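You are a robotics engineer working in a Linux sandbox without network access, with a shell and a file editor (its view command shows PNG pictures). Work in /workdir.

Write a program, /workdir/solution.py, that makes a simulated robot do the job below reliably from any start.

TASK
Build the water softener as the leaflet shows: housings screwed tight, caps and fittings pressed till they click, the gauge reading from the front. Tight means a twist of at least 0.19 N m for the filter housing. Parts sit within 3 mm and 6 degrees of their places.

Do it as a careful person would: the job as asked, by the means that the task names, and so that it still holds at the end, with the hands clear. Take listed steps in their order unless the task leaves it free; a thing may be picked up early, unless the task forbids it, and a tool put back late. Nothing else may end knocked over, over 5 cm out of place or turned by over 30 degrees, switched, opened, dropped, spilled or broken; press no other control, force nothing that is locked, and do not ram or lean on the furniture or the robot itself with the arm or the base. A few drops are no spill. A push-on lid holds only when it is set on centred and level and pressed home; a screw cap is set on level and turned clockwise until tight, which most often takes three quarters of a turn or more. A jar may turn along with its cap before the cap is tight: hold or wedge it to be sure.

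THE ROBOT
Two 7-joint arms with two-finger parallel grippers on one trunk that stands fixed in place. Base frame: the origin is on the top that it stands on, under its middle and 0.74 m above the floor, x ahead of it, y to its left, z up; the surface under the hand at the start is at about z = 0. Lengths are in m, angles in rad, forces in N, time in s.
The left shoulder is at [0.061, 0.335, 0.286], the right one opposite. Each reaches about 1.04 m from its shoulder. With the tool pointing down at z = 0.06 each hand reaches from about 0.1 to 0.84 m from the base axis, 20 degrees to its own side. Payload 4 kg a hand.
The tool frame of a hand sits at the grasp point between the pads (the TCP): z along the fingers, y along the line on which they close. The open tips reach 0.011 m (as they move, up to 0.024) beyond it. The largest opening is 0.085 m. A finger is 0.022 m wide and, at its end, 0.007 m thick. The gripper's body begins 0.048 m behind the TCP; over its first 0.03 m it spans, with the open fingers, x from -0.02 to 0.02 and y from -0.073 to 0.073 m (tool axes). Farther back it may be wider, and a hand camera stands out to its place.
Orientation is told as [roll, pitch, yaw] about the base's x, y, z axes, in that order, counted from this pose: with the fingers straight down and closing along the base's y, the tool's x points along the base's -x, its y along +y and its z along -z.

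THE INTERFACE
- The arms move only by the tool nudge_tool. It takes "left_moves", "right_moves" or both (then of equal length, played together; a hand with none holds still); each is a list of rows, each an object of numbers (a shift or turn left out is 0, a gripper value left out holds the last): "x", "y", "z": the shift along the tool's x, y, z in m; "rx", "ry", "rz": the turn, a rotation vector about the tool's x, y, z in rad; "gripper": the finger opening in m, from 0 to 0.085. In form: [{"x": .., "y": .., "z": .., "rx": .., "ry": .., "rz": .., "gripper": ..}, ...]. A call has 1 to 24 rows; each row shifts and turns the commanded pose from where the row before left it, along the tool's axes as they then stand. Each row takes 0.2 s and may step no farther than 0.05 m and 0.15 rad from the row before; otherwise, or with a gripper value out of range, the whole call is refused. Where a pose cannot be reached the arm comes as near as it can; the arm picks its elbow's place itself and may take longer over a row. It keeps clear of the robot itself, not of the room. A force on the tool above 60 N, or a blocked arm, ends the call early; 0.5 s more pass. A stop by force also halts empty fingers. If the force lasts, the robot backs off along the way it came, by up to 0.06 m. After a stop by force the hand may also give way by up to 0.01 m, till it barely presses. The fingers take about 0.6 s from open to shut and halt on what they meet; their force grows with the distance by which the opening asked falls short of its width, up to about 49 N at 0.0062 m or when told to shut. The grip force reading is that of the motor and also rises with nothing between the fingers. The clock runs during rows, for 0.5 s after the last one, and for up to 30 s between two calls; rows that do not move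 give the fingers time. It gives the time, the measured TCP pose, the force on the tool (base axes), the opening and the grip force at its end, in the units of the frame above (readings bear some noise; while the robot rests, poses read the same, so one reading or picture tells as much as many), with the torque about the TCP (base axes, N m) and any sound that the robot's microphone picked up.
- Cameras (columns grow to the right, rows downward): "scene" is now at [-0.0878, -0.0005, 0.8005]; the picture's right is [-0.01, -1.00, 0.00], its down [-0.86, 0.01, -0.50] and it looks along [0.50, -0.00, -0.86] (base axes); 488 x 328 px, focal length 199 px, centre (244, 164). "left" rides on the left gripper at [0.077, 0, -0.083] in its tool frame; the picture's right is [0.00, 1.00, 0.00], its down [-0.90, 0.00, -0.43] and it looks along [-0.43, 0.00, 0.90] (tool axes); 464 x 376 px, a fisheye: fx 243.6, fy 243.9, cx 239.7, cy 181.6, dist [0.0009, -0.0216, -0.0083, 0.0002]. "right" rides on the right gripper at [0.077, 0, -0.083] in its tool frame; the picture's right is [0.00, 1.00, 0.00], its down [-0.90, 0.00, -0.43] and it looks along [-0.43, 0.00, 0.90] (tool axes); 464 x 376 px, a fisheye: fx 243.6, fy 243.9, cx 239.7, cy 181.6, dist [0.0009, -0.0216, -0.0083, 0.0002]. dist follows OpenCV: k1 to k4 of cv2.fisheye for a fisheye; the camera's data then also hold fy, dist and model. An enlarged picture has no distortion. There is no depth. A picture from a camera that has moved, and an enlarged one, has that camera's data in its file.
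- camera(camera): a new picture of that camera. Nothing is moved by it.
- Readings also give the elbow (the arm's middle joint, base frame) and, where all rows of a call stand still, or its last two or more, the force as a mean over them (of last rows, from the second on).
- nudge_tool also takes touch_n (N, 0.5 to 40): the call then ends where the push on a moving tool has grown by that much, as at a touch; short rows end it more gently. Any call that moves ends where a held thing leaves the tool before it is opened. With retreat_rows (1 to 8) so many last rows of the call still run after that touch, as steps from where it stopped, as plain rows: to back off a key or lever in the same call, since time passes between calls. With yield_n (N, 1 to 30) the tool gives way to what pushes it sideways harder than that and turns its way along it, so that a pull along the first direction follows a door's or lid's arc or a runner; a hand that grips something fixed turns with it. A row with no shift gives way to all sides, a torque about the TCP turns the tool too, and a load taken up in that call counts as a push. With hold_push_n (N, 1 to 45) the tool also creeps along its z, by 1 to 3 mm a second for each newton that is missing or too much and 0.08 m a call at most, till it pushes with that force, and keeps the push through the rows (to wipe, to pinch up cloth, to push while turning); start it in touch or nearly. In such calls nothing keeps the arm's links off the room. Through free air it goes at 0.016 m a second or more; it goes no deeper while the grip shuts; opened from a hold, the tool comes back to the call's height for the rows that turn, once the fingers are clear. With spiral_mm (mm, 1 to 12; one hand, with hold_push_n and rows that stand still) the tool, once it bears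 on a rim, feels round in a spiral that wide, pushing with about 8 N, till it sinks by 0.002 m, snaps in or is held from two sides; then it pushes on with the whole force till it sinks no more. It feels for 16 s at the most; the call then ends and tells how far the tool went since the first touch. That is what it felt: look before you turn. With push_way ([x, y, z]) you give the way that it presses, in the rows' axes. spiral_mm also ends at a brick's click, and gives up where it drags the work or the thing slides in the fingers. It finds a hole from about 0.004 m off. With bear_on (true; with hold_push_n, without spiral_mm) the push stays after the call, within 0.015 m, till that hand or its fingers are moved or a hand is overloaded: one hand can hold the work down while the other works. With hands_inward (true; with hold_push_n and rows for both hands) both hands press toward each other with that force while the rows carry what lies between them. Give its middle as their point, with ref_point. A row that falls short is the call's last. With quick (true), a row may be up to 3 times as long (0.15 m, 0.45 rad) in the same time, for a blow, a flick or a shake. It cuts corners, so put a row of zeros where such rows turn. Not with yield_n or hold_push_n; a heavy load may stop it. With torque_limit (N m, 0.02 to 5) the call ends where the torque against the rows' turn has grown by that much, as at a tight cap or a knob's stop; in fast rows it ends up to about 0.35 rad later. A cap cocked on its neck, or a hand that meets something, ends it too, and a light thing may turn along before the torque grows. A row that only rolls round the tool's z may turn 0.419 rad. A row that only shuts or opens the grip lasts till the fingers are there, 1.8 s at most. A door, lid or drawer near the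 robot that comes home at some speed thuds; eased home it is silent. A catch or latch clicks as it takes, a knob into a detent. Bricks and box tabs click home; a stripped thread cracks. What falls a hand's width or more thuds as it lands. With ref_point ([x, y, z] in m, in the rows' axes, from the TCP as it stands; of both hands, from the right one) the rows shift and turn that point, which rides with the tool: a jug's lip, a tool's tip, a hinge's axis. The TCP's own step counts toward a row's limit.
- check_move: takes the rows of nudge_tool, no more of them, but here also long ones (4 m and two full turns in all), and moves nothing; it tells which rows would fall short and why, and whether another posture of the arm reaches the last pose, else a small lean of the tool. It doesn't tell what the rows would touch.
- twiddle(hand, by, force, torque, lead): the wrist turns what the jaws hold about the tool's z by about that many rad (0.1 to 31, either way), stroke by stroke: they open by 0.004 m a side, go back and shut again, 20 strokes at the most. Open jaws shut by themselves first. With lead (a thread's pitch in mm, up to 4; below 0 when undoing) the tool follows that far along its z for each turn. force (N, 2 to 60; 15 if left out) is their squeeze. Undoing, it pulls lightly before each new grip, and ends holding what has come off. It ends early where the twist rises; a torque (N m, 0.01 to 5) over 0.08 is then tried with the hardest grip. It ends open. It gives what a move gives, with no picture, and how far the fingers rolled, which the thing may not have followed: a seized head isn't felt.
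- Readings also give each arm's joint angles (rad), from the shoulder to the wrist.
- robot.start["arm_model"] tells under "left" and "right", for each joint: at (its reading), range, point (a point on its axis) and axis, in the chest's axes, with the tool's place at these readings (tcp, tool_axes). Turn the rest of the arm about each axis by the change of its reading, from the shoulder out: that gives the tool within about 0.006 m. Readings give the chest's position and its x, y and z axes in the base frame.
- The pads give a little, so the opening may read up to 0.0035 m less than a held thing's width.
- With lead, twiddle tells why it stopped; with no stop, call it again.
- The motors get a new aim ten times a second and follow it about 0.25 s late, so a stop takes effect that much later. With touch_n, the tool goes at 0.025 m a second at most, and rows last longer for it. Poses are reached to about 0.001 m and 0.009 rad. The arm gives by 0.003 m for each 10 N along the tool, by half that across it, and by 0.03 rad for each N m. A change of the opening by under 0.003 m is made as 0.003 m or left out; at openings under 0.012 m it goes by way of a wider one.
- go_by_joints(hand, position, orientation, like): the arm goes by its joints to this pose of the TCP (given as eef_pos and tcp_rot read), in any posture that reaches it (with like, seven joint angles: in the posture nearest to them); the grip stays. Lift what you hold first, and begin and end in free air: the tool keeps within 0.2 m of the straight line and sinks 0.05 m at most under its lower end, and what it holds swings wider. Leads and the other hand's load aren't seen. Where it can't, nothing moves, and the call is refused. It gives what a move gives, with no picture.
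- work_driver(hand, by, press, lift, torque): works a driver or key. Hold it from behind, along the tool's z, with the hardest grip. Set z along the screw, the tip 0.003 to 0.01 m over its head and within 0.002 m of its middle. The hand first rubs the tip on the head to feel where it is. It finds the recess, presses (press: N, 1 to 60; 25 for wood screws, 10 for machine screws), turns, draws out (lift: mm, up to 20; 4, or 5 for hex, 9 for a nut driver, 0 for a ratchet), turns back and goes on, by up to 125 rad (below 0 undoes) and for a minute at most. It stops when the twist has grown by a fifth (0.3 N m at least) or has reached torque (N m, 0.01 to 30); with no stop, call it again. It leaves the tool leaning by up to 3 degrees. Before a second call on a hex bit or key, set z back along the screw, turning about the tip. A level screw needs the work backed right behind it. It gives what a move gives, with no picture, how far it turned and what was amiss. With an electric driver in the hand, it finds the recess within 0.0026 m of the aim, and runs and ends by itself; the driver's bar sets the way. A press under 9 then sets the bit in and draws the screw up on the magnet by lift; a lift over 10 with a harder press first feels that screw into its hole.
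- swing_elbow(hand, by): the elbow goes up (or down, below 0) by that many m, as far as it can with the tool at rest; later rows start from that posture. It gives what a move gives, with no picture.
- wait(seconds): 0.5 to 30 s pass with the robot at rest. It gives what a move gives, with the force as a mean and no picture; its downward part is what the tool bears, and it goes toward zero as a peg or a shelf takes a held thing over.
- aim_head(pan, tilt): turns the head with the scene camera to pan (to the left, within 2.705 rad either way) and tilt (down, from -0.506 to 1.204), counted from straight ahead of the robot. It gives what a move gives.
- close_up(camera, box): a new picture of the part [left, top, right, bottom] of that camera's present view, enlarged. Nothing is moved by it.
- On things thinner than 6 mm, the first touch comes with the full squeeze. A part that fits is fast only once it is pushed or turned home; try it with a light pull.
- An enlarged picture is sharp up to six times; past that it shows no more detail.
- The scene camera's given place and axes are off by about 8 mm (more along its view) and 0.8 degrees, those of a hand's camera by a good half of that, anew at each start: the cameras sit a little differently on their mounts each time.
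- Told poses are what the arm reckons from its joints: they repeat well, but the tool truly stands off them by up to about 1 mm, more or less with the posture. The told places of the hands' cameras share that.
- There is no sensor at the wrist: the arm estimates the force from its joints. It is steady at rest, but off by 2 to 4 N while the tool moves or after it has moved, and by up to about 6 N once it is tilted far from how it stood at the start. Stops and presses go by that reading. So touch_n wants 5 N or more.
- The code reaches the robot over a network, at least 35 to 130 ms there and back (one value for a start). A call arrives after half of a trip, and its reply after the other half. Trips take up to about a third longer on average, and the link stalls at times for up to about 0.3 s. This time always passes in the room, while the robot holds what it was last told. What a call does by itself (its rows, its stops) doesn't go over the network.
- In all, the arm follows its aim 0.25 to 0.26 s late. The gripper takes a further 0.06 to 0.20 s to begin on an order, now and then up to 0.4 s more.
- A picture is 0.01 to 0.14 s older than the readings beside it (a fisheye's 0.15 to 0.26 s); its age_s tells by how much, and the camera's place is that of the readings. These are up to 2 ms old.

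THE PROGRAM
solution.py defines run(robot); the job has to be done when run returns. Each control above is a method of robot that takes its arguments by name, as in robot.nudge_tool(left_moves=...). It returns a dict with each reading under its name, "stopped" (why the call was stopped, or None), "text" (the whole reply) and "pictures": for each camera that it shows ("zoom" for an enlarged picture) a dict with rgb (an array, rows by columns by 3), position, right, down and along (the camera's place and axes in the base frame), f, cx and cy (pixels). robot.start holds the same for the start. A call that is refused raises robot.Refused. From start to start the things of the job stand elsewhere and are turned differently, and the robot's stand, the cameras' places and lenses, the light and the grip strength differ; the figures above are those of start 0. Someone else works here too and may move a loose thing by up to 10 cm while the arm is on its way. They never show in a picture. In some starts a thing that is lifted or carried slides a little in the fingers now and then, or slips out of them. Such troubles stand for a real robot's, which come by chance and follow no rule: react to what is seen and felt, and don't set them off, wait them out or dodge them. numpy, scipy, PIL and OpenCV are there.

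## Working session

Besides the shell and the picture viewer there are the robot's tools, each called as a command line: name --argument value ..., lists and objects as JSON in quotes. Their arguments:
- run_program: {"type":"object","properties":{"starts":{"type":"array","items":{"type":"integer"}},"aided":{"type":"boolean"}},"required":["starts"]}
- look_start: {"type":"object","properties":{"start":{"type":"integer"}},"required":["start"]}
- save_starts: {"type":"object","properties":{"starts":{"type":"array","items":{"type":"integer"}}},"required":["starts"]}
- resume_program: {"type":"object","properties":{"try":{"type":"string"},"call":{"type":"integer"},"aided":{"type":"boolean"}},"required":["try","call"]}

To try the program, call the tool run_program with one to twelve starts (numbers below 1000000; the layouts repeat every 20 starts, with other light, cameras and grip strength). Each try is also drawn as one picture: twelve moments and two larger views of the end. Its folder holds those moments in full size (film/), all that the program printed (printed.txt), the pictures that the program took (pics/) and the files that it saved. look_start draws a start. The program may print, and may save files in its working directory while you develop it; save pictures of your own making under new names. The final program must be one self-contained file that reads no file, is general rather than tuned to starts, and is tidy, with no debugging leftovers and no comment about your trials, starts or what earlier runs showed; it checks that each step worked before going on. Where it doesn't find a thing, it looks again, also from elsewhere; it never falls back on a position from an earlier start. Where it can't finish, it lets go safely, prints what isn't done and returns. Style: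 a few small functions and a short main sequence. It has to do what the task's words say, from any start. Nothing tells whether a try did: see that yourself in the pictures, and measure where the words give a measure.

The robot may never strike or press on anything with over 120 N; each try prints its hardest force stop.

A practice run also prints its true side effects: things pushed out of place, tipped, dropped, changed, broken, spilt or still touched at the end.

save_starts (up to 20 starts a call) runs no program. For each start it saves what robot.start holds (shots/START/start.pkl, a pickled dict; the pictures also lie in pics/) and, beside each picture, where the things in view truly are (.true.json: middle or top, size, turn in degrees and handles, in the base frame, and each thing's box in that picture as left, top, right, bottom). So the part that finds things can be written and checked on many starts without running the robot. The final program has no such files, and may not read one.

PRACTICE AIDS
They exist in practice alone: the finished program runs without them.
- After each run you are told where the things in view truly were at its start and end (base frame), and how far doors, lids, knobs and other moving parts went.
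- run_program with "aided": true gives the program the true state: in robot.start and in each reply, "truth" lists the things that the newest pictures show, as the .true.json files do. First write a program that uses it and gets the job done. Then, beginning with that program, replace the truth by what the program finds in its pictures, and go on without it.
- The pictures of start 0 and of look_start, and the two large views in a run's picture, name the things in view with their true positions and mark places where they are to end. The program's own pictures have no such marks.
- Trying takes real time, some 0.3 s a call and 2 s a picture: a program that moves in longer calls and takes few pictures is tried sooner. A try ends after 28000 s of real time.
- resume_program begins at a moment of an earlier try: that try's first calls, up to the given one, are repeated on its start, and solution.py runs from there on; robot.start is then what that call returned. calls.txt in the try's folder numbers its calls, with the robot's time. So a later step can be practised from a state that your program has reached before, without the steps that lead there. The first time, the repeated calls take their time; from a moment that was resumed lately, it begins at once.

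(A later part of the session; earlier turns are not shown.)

View /workdir/tmp/a.png

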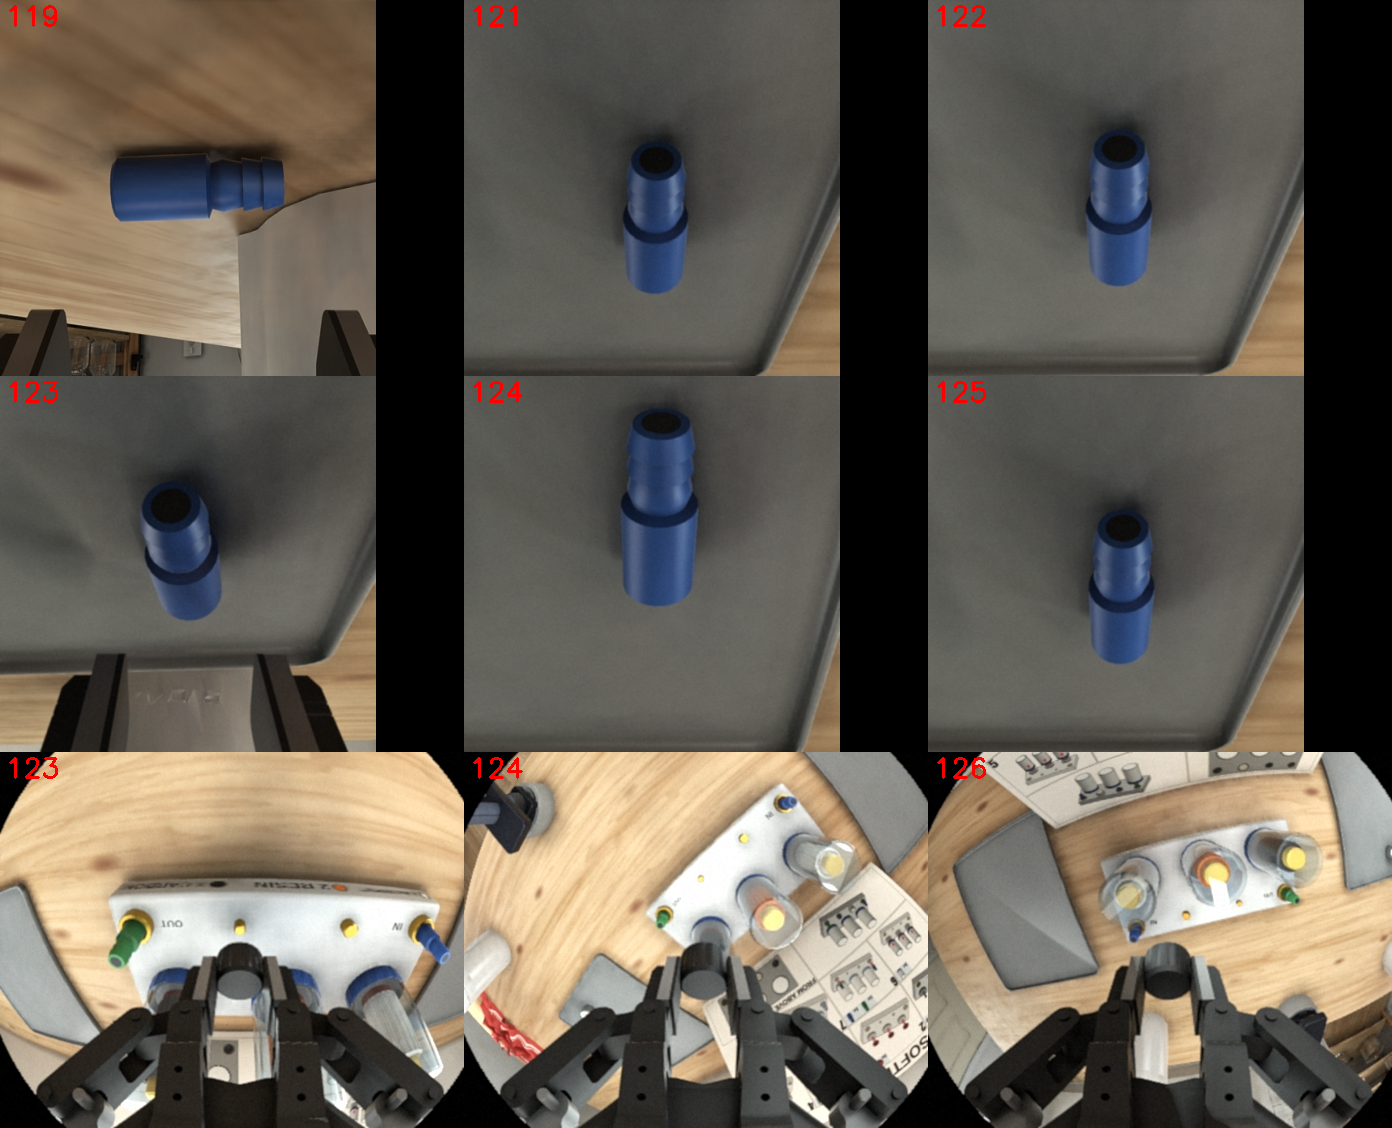

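```bash
cd /workdir && wc -l src/*.py && cat src/a_head.py src/b_arm.py
```

```text
  161 src/a_head.py
  166 src/b_arm.py
  297 src/c_plan.py
  279 src/d_see.py
  169 src/e_find.py
  348 src/f_work.py
   33 src/x_drop.py
    8 src/x_probe.py
   55 src/x_survey.py
   86 src/z_dev.py
 1602 total
"""Builds the water softener of the leaflet with two arms and their cameras.

Lengths are in metres. A part's frame stands in the middle of its foot, with z up its axis. The base's frame stands on
the table under its middle, with x to the right and y to the back as seen from its front.
"""
from collections import Counter, namedtuple
from contextlib import suppress
from dataclasses import dataclass, replace
from itertools import islice, product

import cv2
import numpy as np
from scipy.ndimage import map_coordinates
from scipy.optimize import least_squares
from scipy.spatial import ConvexHull
from scipy.spatial.distance import cdist
from scipy.spatial.transform import Rotation


# A colour is log(red / green) + j log(green / blue), or for the greys the log of their brightness against the ground.
RED, ORANGE, YELLOW, BRASS, GREEN, BLUE = 1 + 0.07j, 0.6 + 0.6j, 0.17 + 0.8j, 0.2 + 0.55j, -0.55 + 0.45j, -0.38 - 0.52j
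COLLAR, NEEDLE, WHITE, GREY, BLACK = 0.6 * BLUE, 0.6 * RED, 0.6, -0.35, -0.8


# An upright cylinder. Of one with a wall, which is the band round a clear tube, only the near side shows. One with a
# face shows only from above (1) or from below (-1). The weight tells how much its outline counts.
Drum = namedtuple("Drum", "bottom top radius x y wall face weight", defaults=(0, 0, 0, 0, 1))


@dataclass(frozen=True)
class Kind:
    name: str
    body: tuple             # drums
    looks: tuple            # pairs of a colour (None: any) and the drum that shows it
    low: float              # height of the fingertips over the foot in a grasp
    squeeze: float          # how far the opening asked falls short of the width
    joint: str              # "rest", "click" or "screw"
    entry: float            # how far above its seat the foot first meets what it goes on
    sure: float             # the least match in an enlarged picture
    hole: float = 0         # radius of the hole that tells its foot from its top

    @property
    def radius(self):
        return self.body[0].radius

    @property
    def height(self):
        return self.body[-1].top

    @property
    def mark(self):
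        """The height of the middle of what shows best."""
        return self.height / 2 if self.hole else (self.looks[0][1].bottom + self.looks[0][1].top) / 2


def cartridge(name, colour):
    side, share = Drum(0.0015, 0.0651, 0.0174), 0.3 if colour == WHITE else 0.7        # a white side is grey in the shade
    looks = ((colour, side._replace(weight=share)), (None, side._replace(weight=1 - share)),
             (WHITE if colour == WHITE else None, Drum(0.0651, 0.0651, 0.0174, face=1)), (None, Drum(0.0665, 0.0735, 0.0058, face=1, weight=2)),
             (None, Drum(0, 0, 0.0174, face=-1)), (None, Drum(0, 0, 0.0062, face=-1, weight=1.5)))
    return Kind(f"{name} cartridge", (Drum(0, 0.066, 0.0175), Drum(0.066, 0.073, 0.0058)), looks, 0.04, 0.007, "rest", 0.031, 0.4)


def nipple(name, colour):
    looks = (colour, Drum(0.0004, 0.0247, 0.0082)), (colour, Drum(0.0247, 0.0425, 0.0061))
    return Kind(f"{name} nipple", (Drum(0, 0.024, 0.0085), Drum(0.024, 0.043, 0.007)), looks, 0.015, 0.01, "click", 0.009, 0.35)


RING = Kind("sealing ring", (Drum(0, 0.009, 0.016),), ((RED, Drum(0.0006, 0.0087, 0.016)),), 0.0015, 0.004, "rest", 0.04, 0.55)
SEDIMENT, RESIN, CARBON = cartridge("sediment", WHITE), cartridge("resin", ORANGE), cartridge("carbon", BLACK)
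CAP = Kind("cartridge cap", (Drum(0, 0.014, 0.012),), ((YELLOW, Drum(0.0006, 0.0124, 0.012)),), 0.004, 0.01, "click", 0.007, 0.55, 0.0058)
HOUSING = Kind("filter housing", (Drum(0, 0.111, 0.029),),
               ((COLLAR, Drum(0.002, 0.014, 0.029, wall=0.0015)), (None, Drum(0.014, 0.111, 0.028, weight=0.5))),
               0.085, 0.007, "screw", 0.1, 0.37)
INLET, OUTLET = nipple("inlet", BLUE), nipple("outlet", GREEN)
KNOB = Kind("blending knob", (Drum(0, 0.02, 0.013),), ((BLACK, Drum(0.0006, 0.0187, 0.013)),), 0.006, 0.01, "click", 0.009, 0.55, 0.004)
GAUGE = Kind("pressure gauge", (Drum(0, 0.022, 0.016),),
             ((WHITE, Drum(0.022, 0.022, 0.0136, face=1, weight=2)), (None, Drum(0, 0, 0.0058, face=-1, weight=2)),
              (None, Drum(0, 0.021, 0.016, weight=0.5))), 0.006, 0.01, "click", 0.009, 0.4)

BASE_HALF, BASE_TOP = np.array([0.138, 0.066]), 0.034
POSTS = [(x, 0.028) for x in (-0.09, 0, 0.09)]
FITTINGS = {INLET: (-0.115, -0.043, 0.0125), OUTLET: (0.115, -0.043, 0.0125),
            KNOB: (0.04, -0.043, 0.0035), GAUGE: (-0.04, -0.043, 0.0055)}       # x, y and radius of socket or pin
FITTING_TOP = 0.043
STEPS = ([(RING, (*post, 0.046)) for post in POSTS]
         + [(kind, (*post, 0.055)) for kind, post in zip((SEDIMENT, RESIN, CARBON), POSTS)]
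         + [(CAP, (*post, 0.121)) for post in POSTS]
         + [(HOUSING, (*post, 0.035)) for post in POSTS]
         + [(kind, (x, y, BASE_TOP)) for kind, (x, y, _) in FITTINGS.items()])

BASE_CORNERS = np.array([(*(BASE_HALF * corner), BASE_TOP - 0.002) for corner in ((1, 1), (-1, 1), (-1, -1), (1, -1))])
FLOORS = (0, 0.004)         # the table and a tray

EAST, NORTH = np.eye(6)[:2]
DOWN = np.diag([-1.0, 1.0, -1.0])
HEADINGS, LYING = np.arange(24) * np.pi / 12, np.pi / 2
HOVER = 0.07
SHUN = 20                   # what a pose costs for each time that it has not worked
WALL_GAP, HEADROOM = 0.19, 0.9      # the free space behind the hindmost part and over the table
CAMERA = np.array([0.077, 0, -0.083])       # in the tool frame
ROBOT_PILLARS = np.array([(0, 0, 0.05, 0.09), (0.045, 0, 0.033, 0.09), (0, 0, 0.03, 0.9), (-0.08, 0, 0.06, 0.9),
                          (0.06, 0.33, 0.058, 0.36), (0.06, -0.33, 0.058, 0.36)])      # x, y, radius, top
ROBOT_OUTLINE = np.array([(0.06, 0.35), (0.06, -0.35), (-0.15, 0.25), (-0.15, -0.25)])


class Trouble(Exception):
    """An attempt at a step has to be given up."""


class OutOfReach(Trouble):
    """No hand gets to where it is wanted."""


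# ---------------------------------------------------------------- geometry

def frame(position=(0, 0, 0), axes=np.eye(3)):
    position, axes = np.asarray(position, float), np.asarray(axes, float)
    out = np.zeros(np.broadcast_shapes(position.shape[:-1], axes.shape[:-2]) + (4, 4))
    out[..., :3, :3], out[..., :3, 3], out[..., 3, 3] = axes, position, 1
    return out


def turn(axis, angle):
    vector = np.asarray(angle, float)[..., None] * (np.eye(3)["xyz".index(axis)] if isinstance(axis, str) else axis)
    return Rotation.from_rotvec(vector.reshape(-1, 3)).as_matrix().reshape(vector.shape[:-1] + (3, 3))


def spin(angle):
    return frame(axes=turn("z", angle))


def raised(pose, by):
    return frame((0, 0, by)) @ pose


def carry(pose, points):
    """The points, given in the frame of a pose (or of each of many), in the outer frame."""
    return np.asarray(points) @ np.swapaxes(pose[..., :3, :3], -1, -2) + pose[..., None, :3, 3]


def gap(a, b):
    """Distance and angle between two poses."""
    return np.linalg.norm(a[:3, 3] - b[:3, 3]), Rotation.from_matrix(a[:3, :3].T @ b[:3, :3]).magnitude()


def fingertip(width):
    """How far the fingertips reach beyond the TCP at this opening."""
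    return 0.024 - 0.0572 * (1 - np.sqrt(1 - ((width / 2 - 0.006) / 0.0572) ** 2))


def hand_spheres(width):
    """Fingers, gripper, camera and wrist as rows of x, y, z, radius in the tool frame."""
    tip, half = fingertip(width), width / 2
    side = [(x, half + y, tip - z, 0) for x in (-0.011, 0, 0.011) for y in (0, 0.008) for z in (0, 0.018)]
    side += [(0, half + 0.008, tip - 0.036, 0.014), (0, half + 0.017, tip - 0.053, 0.016), (0, 0.05, -0.068, 0.023),
             (0, 0.018, -0.085, 0.037), (0.078, 0.025, -0.1, 0.022), (0.055, 0.028, -0.165, 0.026)]
    middle = [(0.078, 0, -0.095, 0.022), (0.05, 0, -0.12, 0.025)] + [(0, 0, z, 0.046) for z in (-0.135, -0.19, -0.25, -0.31)]
    return np.vstack([side, np.array(side) * (1, -1, 1, 1), middle])


# ---------------------------------------------------------------- arms

class Arm:
    """One arm: its kinematics, its last readings and its plain moves."""

    def __init__(self, robot, side):
        self.robot, self.side = robot, side
        model, chest = robot.start["arm_model"][side], np.array(robot.start["chest position"])
        self.at, self.limits = np.array(model["at"]), np.array(model["range"])
        self.pivots, self.axes = model["point"] + chest, [a / np.linalg.norm(a) for a in np.array(model["axis"])]
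        self.tool = frame(model["tcp"] + chest, np.transpose(model["tool_axes"]))
        self.upright, pivots, axes = (x[0] for x in self.forward(np.zeros((1, 7))))
        self.shoulder = np.r_[pivots[0, :2], pivots[1, 2]]
        self.lengths = np.diff(np.r_[pivots[1::2, 2], self.upright[2, 3]])
        self.sense = np.round(axes[:, 1] + axes[:, 2])
        self.held = None                        # the thing in the hand and its pose in the tool frame
        self.clicked = False
        self.shunned = []                       # poses that did not work
        self.other = None
        self.keep(robot.start)
        self.aim = self.pose                    # the commanded pose
        self.lens, self.mount = View(robot.start["pictures"][side]), np.eye(4)
        self.camera = np.linalg.inv(self.pose) @ self.lens.pose

    def keep(self, reply):
        self.pose = frame(reply[f"{self.side}_eef_pos"], Rotation.from_euler("xyz", reply[f"{self.side}_tcp_rot"]).as_matrix() @ DOWN)
        self.joints, self.width = np.array(reply[f"{self.side}_joint angles"]), reply[f"{self.side}_gripper_width"]
        self.squeeze = reply[f"{self.side}_grip_force"]
        self.clicked |= "snap" in str(reply.get("heard"))
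        if self.held and "left the tool" in str(reply.get("stopped")):
            self.aim = self.pose
            raise Trouble("it slipped out of the fingers")
        return reply

    def shun(self, pose, why):
        self.shunned.append(pose)
        raise OutOfReach(why)

    def forward(self, joints):
        """Tool poses, joint pivots and joint axes of many postures."""
        link, pivots, axes = frame(np.zeros((len(joints), 3))), [], []
        for angle, pivot, axis in zip((joints - self.at).T, self.pivots, self.axes):
            pivots.append(link[:, :3, :3] @ pivot + link[:, :3, 3])
            axes.append(link[:, :3, :3] @ axis)
            rotation = turn(axis, angle)
            link = link @ frame(pivot - rotation @ pivot, rotation)
        return link @ self.tool, np.stack(pivots, 1), np.stack(axes, 1)

    def solve(self, poses):
        """Elbow-up postures for many poses, and each one's least room to a joint's end (below 0: out of reach)."""
        upper, fore, hand = self.lengths
        x, y, z = (poses[:, :3, 3] - hand * poses[:, :3, 2] - self.shoulder).T
        elbow = np.arccos(np.clip((x * x + y * y + z * z - upper ** 2 - fore ** 2) / (2 * upper * fore), -1, 1))
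        swing = np.arctan2(y, x)
        lift = np.arctan2(np.hypot(x, y), z) - np.arctan2(fore * np.sin(elbow), upper + fore * np.cos(elbow))
        m = (turn("z", swing) @ turn("y", lift + elbow)).transpose(0, 2, 1) @ poses[:, :3, :3] @ self.upright[:3, :3].T
        flip = np.where(m[:, 0, 2] < -abs(m[:, 1, 2]), -1, 1)
        wrist = (np.arctan2(flip * m[:, 1, 2], flip * m[:, 0, 2]), flip * np.arccos(np.clip(m[:, 2, 2], -1, 1)),
                 np.arctan2(flip * m[:, 2, 1], -flip * m[:, 2, 0]))
        joints = np.column_stack([swing, lift, 0 * x, elbow, *wrist]) * self.sense
        room = np.minimum(joints - self.limits[:, 0], self.limits[:, 1] - joints) - (0, 0, 0, 0, 0.1, 0, 0.15)
        return joints, np.minimum(room.min(1), elbow - 0.3)

    def body(self, joints, width, load=None):
        """Spheres that cover the hand, its load and the arm's links in many postures: middles and radii."""
        poses, pivots, _ = self.forward(joints)
        spheres = hand_spheres(width) if load is None else np.vstack([hand_spheres(width), load])
        links = np.stack([pivots[:, 3] + t * (pivots[:, 5] - pivots[:, 3]) for t in (0, 0.25, 0.5, 0.75)]
                         + [(pivots[:, 3] * 2 + pivots[:, 1]) / 3], 1)
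        return np.concatenate([carry(poses, spheres[:, :3]), links], 1), np.r_[spheres[:, 3], [0.052] * 5]

    def rows(self, goal, step, start=None):
        """The rows of a straight line from the commanded pose."""
        start = self.aim if start is None else start
        shift, twist = goal[:3, 3] - start[:3, 3], Rotation.from_matrix(start[:3, :3].T @ goal[:3, :3]).as_rotvec()
        count = int(max(np.linalg.norm(shift) / step, np.linalg.norm(twist) / 0.14)) + 1
        axes = start[:3, :3] @ turn(twist, np.arange(count) / count)
        return [dict(zip(("x", "y", "z", "rx", "ry", "rz"), np.r_[shift @ a, twist] / count)) for a in axes]

    def nudge(self, rows, **options):
        return self.keep(self.robot.nudge_tool(**{f"{self.side}_moves": rows}, **options))

    def slide(self, goal, step=0.04, rest=0, **options):
        """Goes straight to a pose and rests there for some rows; tells whether nothing stopped it."""
        rows = self.rows(goal, step) + [{}] * rest
        for first in range(0, len(rows), 24):
            reply = self.nudge(rows[first:first + 24], **options)
            if reply["stopped"] or any("out of reach" in key for key in reply):
                self.aim = self.pose
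                return False
        self.aim = goal
        return True

    def swing(self, goal, joints):
        """Goes to a pose by the joints; tells whether the robot found a way."""
        orientation = Rotation.from_matrix(goal[:3, :3] @ DOWN).as_euler("xyz")
        try:
            reply = self.keep(self.robot.go_by_joints(hand=self.side, position=goal[:3, 3].tolist(),
                                                      orientation=orientation.tolist(), like=joints.tolist()))
        except self.robot.Refused:
            return False
        self.aim = self.pose if reply["stopped"] else goal
        if reply["stopped"]:
            self.shun(goal, "the arm was stopped on its way")
        return True

    def rise(self, by):
        self.slide(raised(self.aim, by), 0.02)

    def lower(self, goal):
        """Goes slowly to a pose; tells whether it touched something first."""
        return not self.slide(goal, 0.0025, rest=1, touch_n=8)

    def grip(self, width):
        self.nudge([{"gripper": float(np.clip(width, 0, 0.085))}])

    def holds(self, width):
        return -0.0036 < self.width - width < 0.0011 and self.squeeze > 6

    def push(self, force, shift=(0, 0, 0), **options):
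        """Pushes straight down with this force, after a sideways shift; gives the force on the tool."""
        rows = self.rows(frame(shift) @ self.aim, 0.01) + [{}] * 6
        reply = self.nudge(rows, hold_push_n=force, push_way=(-self.pose[2, :3]).tolist(), **options)
        self.aim = self.pose
        return np.array(reply[f"{self.side}_ft_force"])

    def press(self, forces, rock=0):
        """Presses with these forces in turn till it clicks, and eases off. The arm bends sideways under a load, which
        would cock the part, so that is measured at each force and taken back for the next.
        As a last means it may press a little harder and rock the part by so much."""
        tip = [(0, 0, fingertip(self.width))]
        start, shift, bend = carry(self.pose, tip)[0], np.zeros(3), np.zeros(3)
        for force in forces:
            if not self.clicked:
                felt, shift = self.push(force, -bend * force - shift), -bend * force
                bend = (carry(self.pose, tip)[0] - start - 0.0002 * felt - shift) * (1, 1, 0) / force
        for _ in range(5):
            if rock and not self.clicked and felt[2] < 50:
                felt = self.nudge([{"z": 0.0015}, {}, {}])[f"{self.side}_ft_force"]
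        if rock and not self.clicked:
            self.nudge([{"x": way * np.cos(heading), "y": way * np.sin(heading)}
                        for heading in HEADINGS[:12:3] for way in rock * np.array([1, 0, -1, -1, 0, 1])])
        self.push(2, -shift)

    def look(self, point=None, span=0):
        """The view of the hand's camera at rest: all of it, or enlarged to this span round a point."""
        self.keep(self.robot.wait(seconds=0.5))
        self.aim, self.lens.pose = self.pose, self.pose @ self.mount @ self.camera
        correction = self.pose @ self.mount @ np.linalg.inv(self.pose)
        if point is None:
            return View(self.robot.camera(camera=self.side)["pictures"][self.side], correction)
        half = np.clip(span / 2 * self.lens.picture["f"] / np.linalg.norm(point - self.lens.eye), 39, 150)
        middle = np.clip(self.lens.project(point), half, np.array(self.lens.logs.shape[1::-1]) - half)
        box = [int(side) for side in (*(middle - half), *(middle + half))]
        return View(self.robot.close_up(camera=self.side, box=box)["pictures"]["zoom"], correction)

    def load(self):
        """Spheres that cover the held thing, in the tool frame."""
        if self.held is None:
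            return None
        thing, pose = self.held
        ring = thing.kind.radius * np.column_stack([np.cos(HEADINGS[::3]), np.sin(HEADINGS[::3]), np.zeros(8)])
        points = np.vstack([ring + (0, 0, z) for z in np.linspace(0, thing.kind.height, 3)] + [np.zeros(3)])
        return np.column_stack([carry(pose, points), np.zeros(len(points))])
```

```bash
cd /workdir && cat src/c_plan.py
```

```text
# ---------------------------------------------------------------- the table and the plans made for it

@dataclass(eq=False)
class Thing:
    kind: Kind
    pose: np.ndarray
    seated: bool = False

    @property
    def pitch(self):
        """0 if it stands upright, a quarter turn if it lies, half a turn if it is upside down."""
        return LYING * np.round(np.arccos(np.clip(self.pose[2, 2], -1, 1)) / LYING)

    @property
    def middle(self):
        return carry(self.pose, [(0, 0, self.kind.height / 2)])[0]

    @property
    def place(self):
        """The point under its middle on which it rests."""
        return self.middle - (0, 0, self.kind.radius if self.pitch == LYING else self.kind.height / 2)

    def pillars(self):
        """Upright cylinders that cover it, as rows of x, y, radius, top."""
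        kind = self.kind
        if self.pitch == 0:
            return [(*self.pose[:2, 3], drum.radius, self.pose[2, 3] + drum.top) for drum in kind.body]
        axis = carry(self.pose, np.outer(np.linspace(0, kind.height, 5), (0, 0, 1)))
        return [(x, y, kind.radius, z + kind.radius * np.sin(self.pitch)) for x, y, z in axis]


def resting(kind, places, headings, pitch):
    """The poses of a part that rests on each of these places in each of these headings."""
    middles = np.reshape(places, (-1, 1, 3)) + (0, 0, kind.radius if pitch == LYING else kind.height / 2)
    return (frame(middles, turn("z", headings) @ turn("y", pitch)) @ frame((0, 0, -kind.height / 2))).reshape(-1, 4, 4)


class Table:
    """What is known to stand where."""

    def __init__(self):
        self.base, self.things = None, []
        self.spots = []         # flat places on which parts stood at first, each with that part's radius
        self.glimpses = []      # places where the scene camera clearly showed a part

    def move_base(self, pose):
        for thing in self.things:
            if thing.seated:
                thing.pose = pose @ np.linalg.inv(self.base) @ thing.pose
        self.base = pose

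    def missing(self):
        return Counter(kind for kind, _ in STEPS) - Counter(thing.kind for thing in self.things)

    def places(self):
        return np.array([self.base[:3, 3], *(spot for spot, _ in self.spots), *self.glimpses, *(thing.place for thing in self.things)])

    def on_spot(self, thing):
        return any(np.linalg.norm(thing.place - spot) < 0.02 for spot, _ in self.spots)

    def marks(self):
        """What shows best where the base is: its sockets and pins, or the parts that sit on them."""
        marks, seated = [], [thing.kind for thing in self.things if thing.seated]
        for kind, (x, y, radius) in FITTINGS.items():
            colour, drum = kind.looks[-1] if kind in seated else (BRASS, Drum(0, FITTING_TOP - BASE_TOP, radius))
            marks.append((colour, Drum(drum.bottom + BASE_TOP, drum.top + BASE_TOP, drum.radius, x, y)))
        return marks

    def off_base(self, points):
        return (abs((points[..., :2] - self.base[:2, 3]) @ self.base[:2, :2]) - BASE_HALF).max(-1)

    def pillars(self, without):
        studs = [(*post, *size) for post in POSTS for size in ((0.0245, 0.046), (0.006, 0.086))]
        studs = np.array(studs + [(*fitting, FITTING_TOP) for fitting in FITTINGS.values()])
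        studs[:, :2] = studs[:, :2] @ self.base[:2, :2].T + self.base[:2, 3]
        return np.array([*studs, *(pillar for thing in self.things if thing is not without for pillar in thing.pillars())])

    def room(self, points):
        """How far points stay inside the space taken to be free. It stands on the area that the robot and the parts span
        and widens upward. It ends at the wall, along which the trays stand, and at the leaflet, which leans there between them."""
        places, flat, height = self.places()[:, :2], points[..., :2], points[..., 2]
        sides = ConvexHull(np.vstack([places, carry(self.base, BASE_CORNERS)[:, :2], ROBOT_OUTLINE])).equations
        outside = (flat @ sides[:, :2].T + sides[:, 2]).max(-1) - 0.04 - 0.06 * bool(self.spots)
        layout = np.array([spot[:2] for spot, _ in self.spots] or places)
        along, back = np.linalg.svd(layout - layout.mean(0))[2]
        back *= np.sign(back @ layout.mean(0))
        behind = flat @ back - (np.vstack([layout, ROBOT_OUTLINE]) @ back).max()
        leaflet = np.maximum(0.03 + 0.55 * height - behind, 0.06 - abs((flat @ along)[..., None] - layout @ along).min(-1))
        return np.min([0.55 * height - outside, WALL_GAP - behind, leaflet, HEADROOM - height], 0)

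    def distance(self, points, without=None):
        """How far points are from the nearest known thing."""
        pillars = np.vstack([self.pillars(without), ROBOT_PILLARS])
        flat, height = points.reshape(-1, 3)[:, :2], points[..., 2]
        beside = (cdist(flat, pillars[:, :2]) - pillars[:, 2]).reshape(*height.shape, len(pillars))
        clear = np.maximum(beside, height[..., None] - pillars[:, 3]).min(-1)
        return np.minimum(clear, np.maximum(self.off_base(points), height - BASE_TOP))

    def clearance(self, points, radii, without=None):
        """How far each sphere stays from everything."""
        return np.min([self.distance(points, without), points[..., 2], self.room(points)], 0) - radii

    def admits(self, thing, without=None, share=0.6):
        """Whether so much of a thing's girth stays outside the other things."""
        kind = thing.kind
        core = min(kind.radius, kind.height / 2)
        return self.distance(carry(thing.pose, np.linspace((0, 0, core), (0, 0, kind.height - core), 5)), without).min() > share * core


@dataclass
class Plan:
    cost: float
    arm: Arm
    width: float            # of the part between the fingers
    grasp: np.ndarray       # the tool's pose in the part's frame
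    goal: np.ndarray        # the part's pose at the end
    final: bool = False     # the goal is its seat

    def __lt__(self, other):
        return self.cost < other.cost


def opening(width):
    return min(width + 0.014, 0.085)


def pinches(point, width, headings, short, centred=False):
    """Tool poses in these headings and in several leans whose fingertips reach down to a point, or a little short of it."""
    poses = []
    for lean in np.arange(8) * 0.15:
        out = short + (0.011 * np.cos(lean) if centred else np.clip(0.0015 / max(np.tan(lean), 1e-6), 0.003, 0.011))
        axes = turn("y", lean) @ DOWN
        pose = frame((out, 0, 0) - axes @ (-0.011, 0, fingertip(width)), axes) @ spin([0, np.pi][:1 + (lean > 0)])
        poses.append((frame(point, turn("z", headings))[:, None] @ pose).reshape(-1, 4, 4))
    return np.concatenate(poses)


def grasps(thing, short):
    """The ways to hold a thing, by its sides or by its ends: each as its width and its tool poses."""
    kind, across = thing.kind, 2 * thing.kind.radius
    if thing.pitch != LYING:
        return [(across, pinches(thing.place + (0, 0, kind.low), across, HEADINGS, short))]
    along = np.arctan2(thing.pose[1, 2], thing.pose[0, 2]) + HEADINGS[::12]
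    flank = carry(thing.pose, [(0, 0, max(0.9 * kind.low, 0.0105))])[0] - (0, 0, min(kind.radius - 0.002, 0.011))
    ends = thing.middle + (0, 0, 0.001)         # above the rim of a tray
    ways = [(across, pinches(flank, across, along, short, True)), (kind.height, pinches(ends, kind.height, along + np.pi / 2, short))]
    return [way for way in ways if way[0] < 0.075]


def rate(arm, table, poses, width, rise, without=None, graze=0):
    """The cost of coming down to each pose from a height above it, and the posture up there. At a price it may graze things."""
    low, low_room = arm.solve(poses)
    high, high_room = arm.solve(raised(poses, rise))
    room, lean = np.minimum(low_room, high_room), np.arccos(np.clip(-poses[:, 2, 2], -1, 1))
    cost = 8 * np.maximum(0.25 - room, 0) + 3 * np.maximum(abs(high - low).max(1) - 0.5, 0) + lean + 1.5 * lean ** 2 + 0.5 * (lean > 0.1)
    cost[(room < 0.03) | (np.linalg.norm(poses[:, :2, 3] - arm.other.shoulder[:2], axis=1) < 0.13)] = np.inf
    for pose in arm.shunned:
        cost += SHUN * ((abs(poses[:, :3, 1] @ pose[:3, 1]) > 0.9) & (np.linalg.norm(poses[:, :2, 3] - pose[:2, 3], axis=1) < 0.03))
    for some in np.array_split(np.flatnonzero(np.isfinite(cost)), 1 + len(poses) // 300):
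        if len(some):
            points, radii = arm.body(low[some], width)
            clear = table.clearance(points, radii, without)
            cost[some] += np.where(clear.min(1) > 0.001 - graze, 15 * (clear.min(1) < 0.001), np.inf)
            cost[some] += (np.maximum(1 - clear[:, radii > 0] / 0.025, 0) ** 2).sum(1)
    return cost, high


def plan_move(arms, table, thing, goals, rise):
    """The cheapest arm and grasp that take a thing from where it is to one of the goal poses."""
    best = None
    ways = [(short, *way) for short in (0, 0.007) for way in grasps(thing, short)]
    for (short, width, picks), (rank, arm) in product(ways, enumerate(arms)):
        cost, pick_joints = rate(arm, table, picks, opening(width), HOVER, thing, 0.004)
        detour = np.linalg.norm(thing.middle - arm.shoulder) - np.linalg.norm(thing.middle - arms[1 - rank].shoulder)
        cost += 0.6 * abs(pick_joints - arm.joints).max(1) + 2.5 * rank + 25 * max(detour - 0.05, 0) + 800 * short
        chosen = [i for i in np.argsort(cost)[:max(2000 // len(goals), 12)] if cost[i] < (best.cost if best else np.inf)]
        if not chosen:
            continue
        holds = np.linalg.inv(thing.pose) @ picks[chosen]
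        ends = goals @ spin(-np.arctan2(holds[:, 1, 2], holds[:, 0, 2]) * (abs(goals[0, 2, 2]) < 0.5))[:, None]     # if lying, hand uppermost
        place_cost, place_joints = rate(arm, table, (ends @ holds[:, None]).reshape(-1, 4, 4), opening(width), rise, thing)
        way = abs(place_joints.reshape(len(chosen), -1, 7) - pick_joints[chosen, None]).max(2)
        total = cost[chosen, None] + place_cost.reshape(way.shape) + 0.8 * way
        i, j = np.unravel_index(total.argmin(), total.shape)
        if total[i, j] < (best.cost if best else np.inf):
            best = Plan(total[i, j], arm, width, holds[i], ends[i, j])
    return best


def lifted(arm, pose, level):
    """A pose raised to a level, or as far toward it as the arm reaches, and its posture."""
    poses = frame(np.outer(np.linspace(0, max(level - pose[2, 3], 0), 16), (0, 0, 1))) @ pose
    joints, room = arm.solve(poses)
    last = np.cumprod(room[1:] > 0).sum()
    return poses[last], joints[last]


def routes(arm, goal):
    """Ever higher ways to a pose, each as its stops and their postures: directly, or by way of a place between."""
    lowest = min(arm.aim[2, 3], goal[2, 3])
    for level in np.arange(lowest, max(lowest, 0.44) + 0.02, 0.02):
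        (start, first), (end, last) = lifted(arm, arm.aim, level), lifted(arm, goal, level)
        first = first if start[2, 3] > arm.aim[2, 3] else arm.joints
        yield [start, end], np.array([first, last])
        place, axes = (start[:2, 3] + end[:2, 3]) / 2, arm.forward((first + last)[None] / 2)[0][0, :3, :3]
        for aside in (0, (0.12, 0), 0.4 * (arm.shoulder[:2] - place)):
            middle = frame((*(place + aside), level), axes)
            between, room = arm.solve(middle[None])
            if room > 0:
                yield [start, middle, end], np.vstack([first, between, last])


def best_route(arm, table, goal):
    """The lowest way to a pose that keeps well clear of everything, or else the clearest: its risk, stops and postures."""
    best, margin = (np.inf, None, None), 0.014 if arm.held else 0.025
    others, sizes = arm.other.body(arm.other.joints[None], arm.other.width)
    for stops, joints in routes(arm, goal):
        points, radii = arm.body(np.concatenate(np.linspace(joints[:-1], joints[1:], 24, axis=1)), arm.width, arm.load())
        from_other = (cdist(points.reshape(-1, 3), others[0]) - sizes).min(1).reshape(points.shape[:2]) - 0.015
        clear = (np.min([table.distance(points, arm.held and arm.held[0]), points[..., 2], from_other], 0) - radii).min(1)
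        room = (table.room(points) - radii).min(1)
        risk = 2 * max(margin - clear.min(), 0) + max(0.01 - room.min(), 0) + np.maximum(-room, 0).mean()
        if clear.min() > min(0.004, *clear[[0, -1]]) - 0.002 and room.min() > min(0, *room[[0, -1]]) - 0.025 and risk < best[0] - 0.002:
            best = risk, stops, joints
        if best[0] < 0.002:
            break
    return best


def hops(arm, first, last, goal):
    """Poses and postures from one posture to another, so close that the tool keeps near the straight line between them."""
    postures = np.linspace(first, last, 5)
    poses = arm.forward(postures)[0]
    if (abs(poses - np.linspace(poses[0], poses[-1], 5))[:, :3, 3] < (0.08, 0.08, 0.03)).all():
        return [(goal, last)]
    return hops(arm, first, postures[2], poses[2]) + hops(arm, postures[2], last, goal)


def travel(arm, table, goal, tries=3):
    """Takes the hand to a pose. If the robot refuses the way, it is tried again from higher up."""
    _, stops, joints = best_route(arm, table, goal)
    if stops is None or not tries:
        arm.shun(goal, "there is no free way for the hand")
    if stops[0][2, 3] > arm.aim[2, 3] + 0.002:
        arm.slide(stops[0])
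    if not all(arm.swing(*hop) for leg in zip(joints, joints[1:], stops[1:]) for hop in hops(arm, *leg)):
        arm.rise(0.05)
        travel(arm, table, goal, tries - 1)
    elif stops[-1][2, 3] > goal[2, 3] + 0.002:
        arm.slide(goal)


def make_room(idle, table, poses):
    """Moves the idle arm aside if it stands in the way of the other one's poses."""
    busy = idle.other
    stops = np.vstack([busy.joints, busy.solve(np.array(poses))[0]])
    swept, sizes = busy.body(np.concatenate(np.linspace(stops[:-1], stops[1:], 6, axis=1)), 0.06)
    swept, sizes = swept[:, sizes > 0.02, :2].reshape(-1, 2), np.tile(sizes[sizes > 0.02], len(swept))

    def distance(joints):
        """As seen from above, so that the arms never cross."""
        points, radii = idle.body(joints, idle.width)
        return np.array([(cdist(p[radii > 0.01, :2], swept) - sizes - radii[radii > 0.01, None]).min() for p in points])

    if distance(idle.joints[None])[0] > 0.06:
        return
    outward = turn("z", np.sign(idle.shoulder[1]) * np.arange(-0.9, 2.2, 0.2))
    places = carry(frame(idle.shoulder * (1, 1, 0), outward), [(0.22, 0, 0.3), (0.3, 0, 0.3), (0.4, 0, 0.3), (0.5, 0, 0.3), (0.12, 0, 0.44)])
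    parks = frame(places[table.room(places) > 0.05][:, None], turn("z", HEADINGS[::4]) @ DOWN).reshape(-1, 4, 4)
    cost, joints = rate(idle, table, parks, idle.width, 0)
    free = np.isfinite(cost)
    cost[free] += 0.5 * abs(joints[free] - idle.joints).max(1) - 40 * np.minimum(distance(joints[free]), 0.18)
    nearby = np.where(abs(idle.joints[0] - joints[:, 0]) < 1.5, cost, np.inf)
    best = np.inf, None
    for i in [*np.argsort(cost)[:4], *np.argsort(nearby)[:8]]:
        if cost[i] < best[0]:
            best = min(best, (cost[i] + 100 * best_route(idle, table, parks[i])[0], i), key=lambda park: park[0])
    if best[1] is not None:
        travel(idle, table, parks[best[1]])


def go(arms, arm, table, *poses):
    """Takes an arm to the first of some poses, with the other one out of the way of them all."""
    arms.sort(key=lambda other: other is not arm)
    make_room(arm.other, table, poses)
    travel(arm, table, poses[0])


def withdraw(arm, table):
    """Draws the hand from wherever it starts up and in, to the space over the work area."""
    pose = raised(arm.aim, max(0.3 - arm.aim[2, 3], 0))
    inward = (table.base[:3, 3] + arm.shoulder) / 2 - pose[:3, 3]
    poses = frame(pose[:3, 3] + np.outer(np.arange(8) / 10, inward * (1, 1, 0)), pose[:3, :3])
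    clear = table.clearance(*arm.body(arm.solve(poses)[0], arm.width)).min(1)
    arm.slide(poses[np.minimum(clear, 0.04).argmax()])
```

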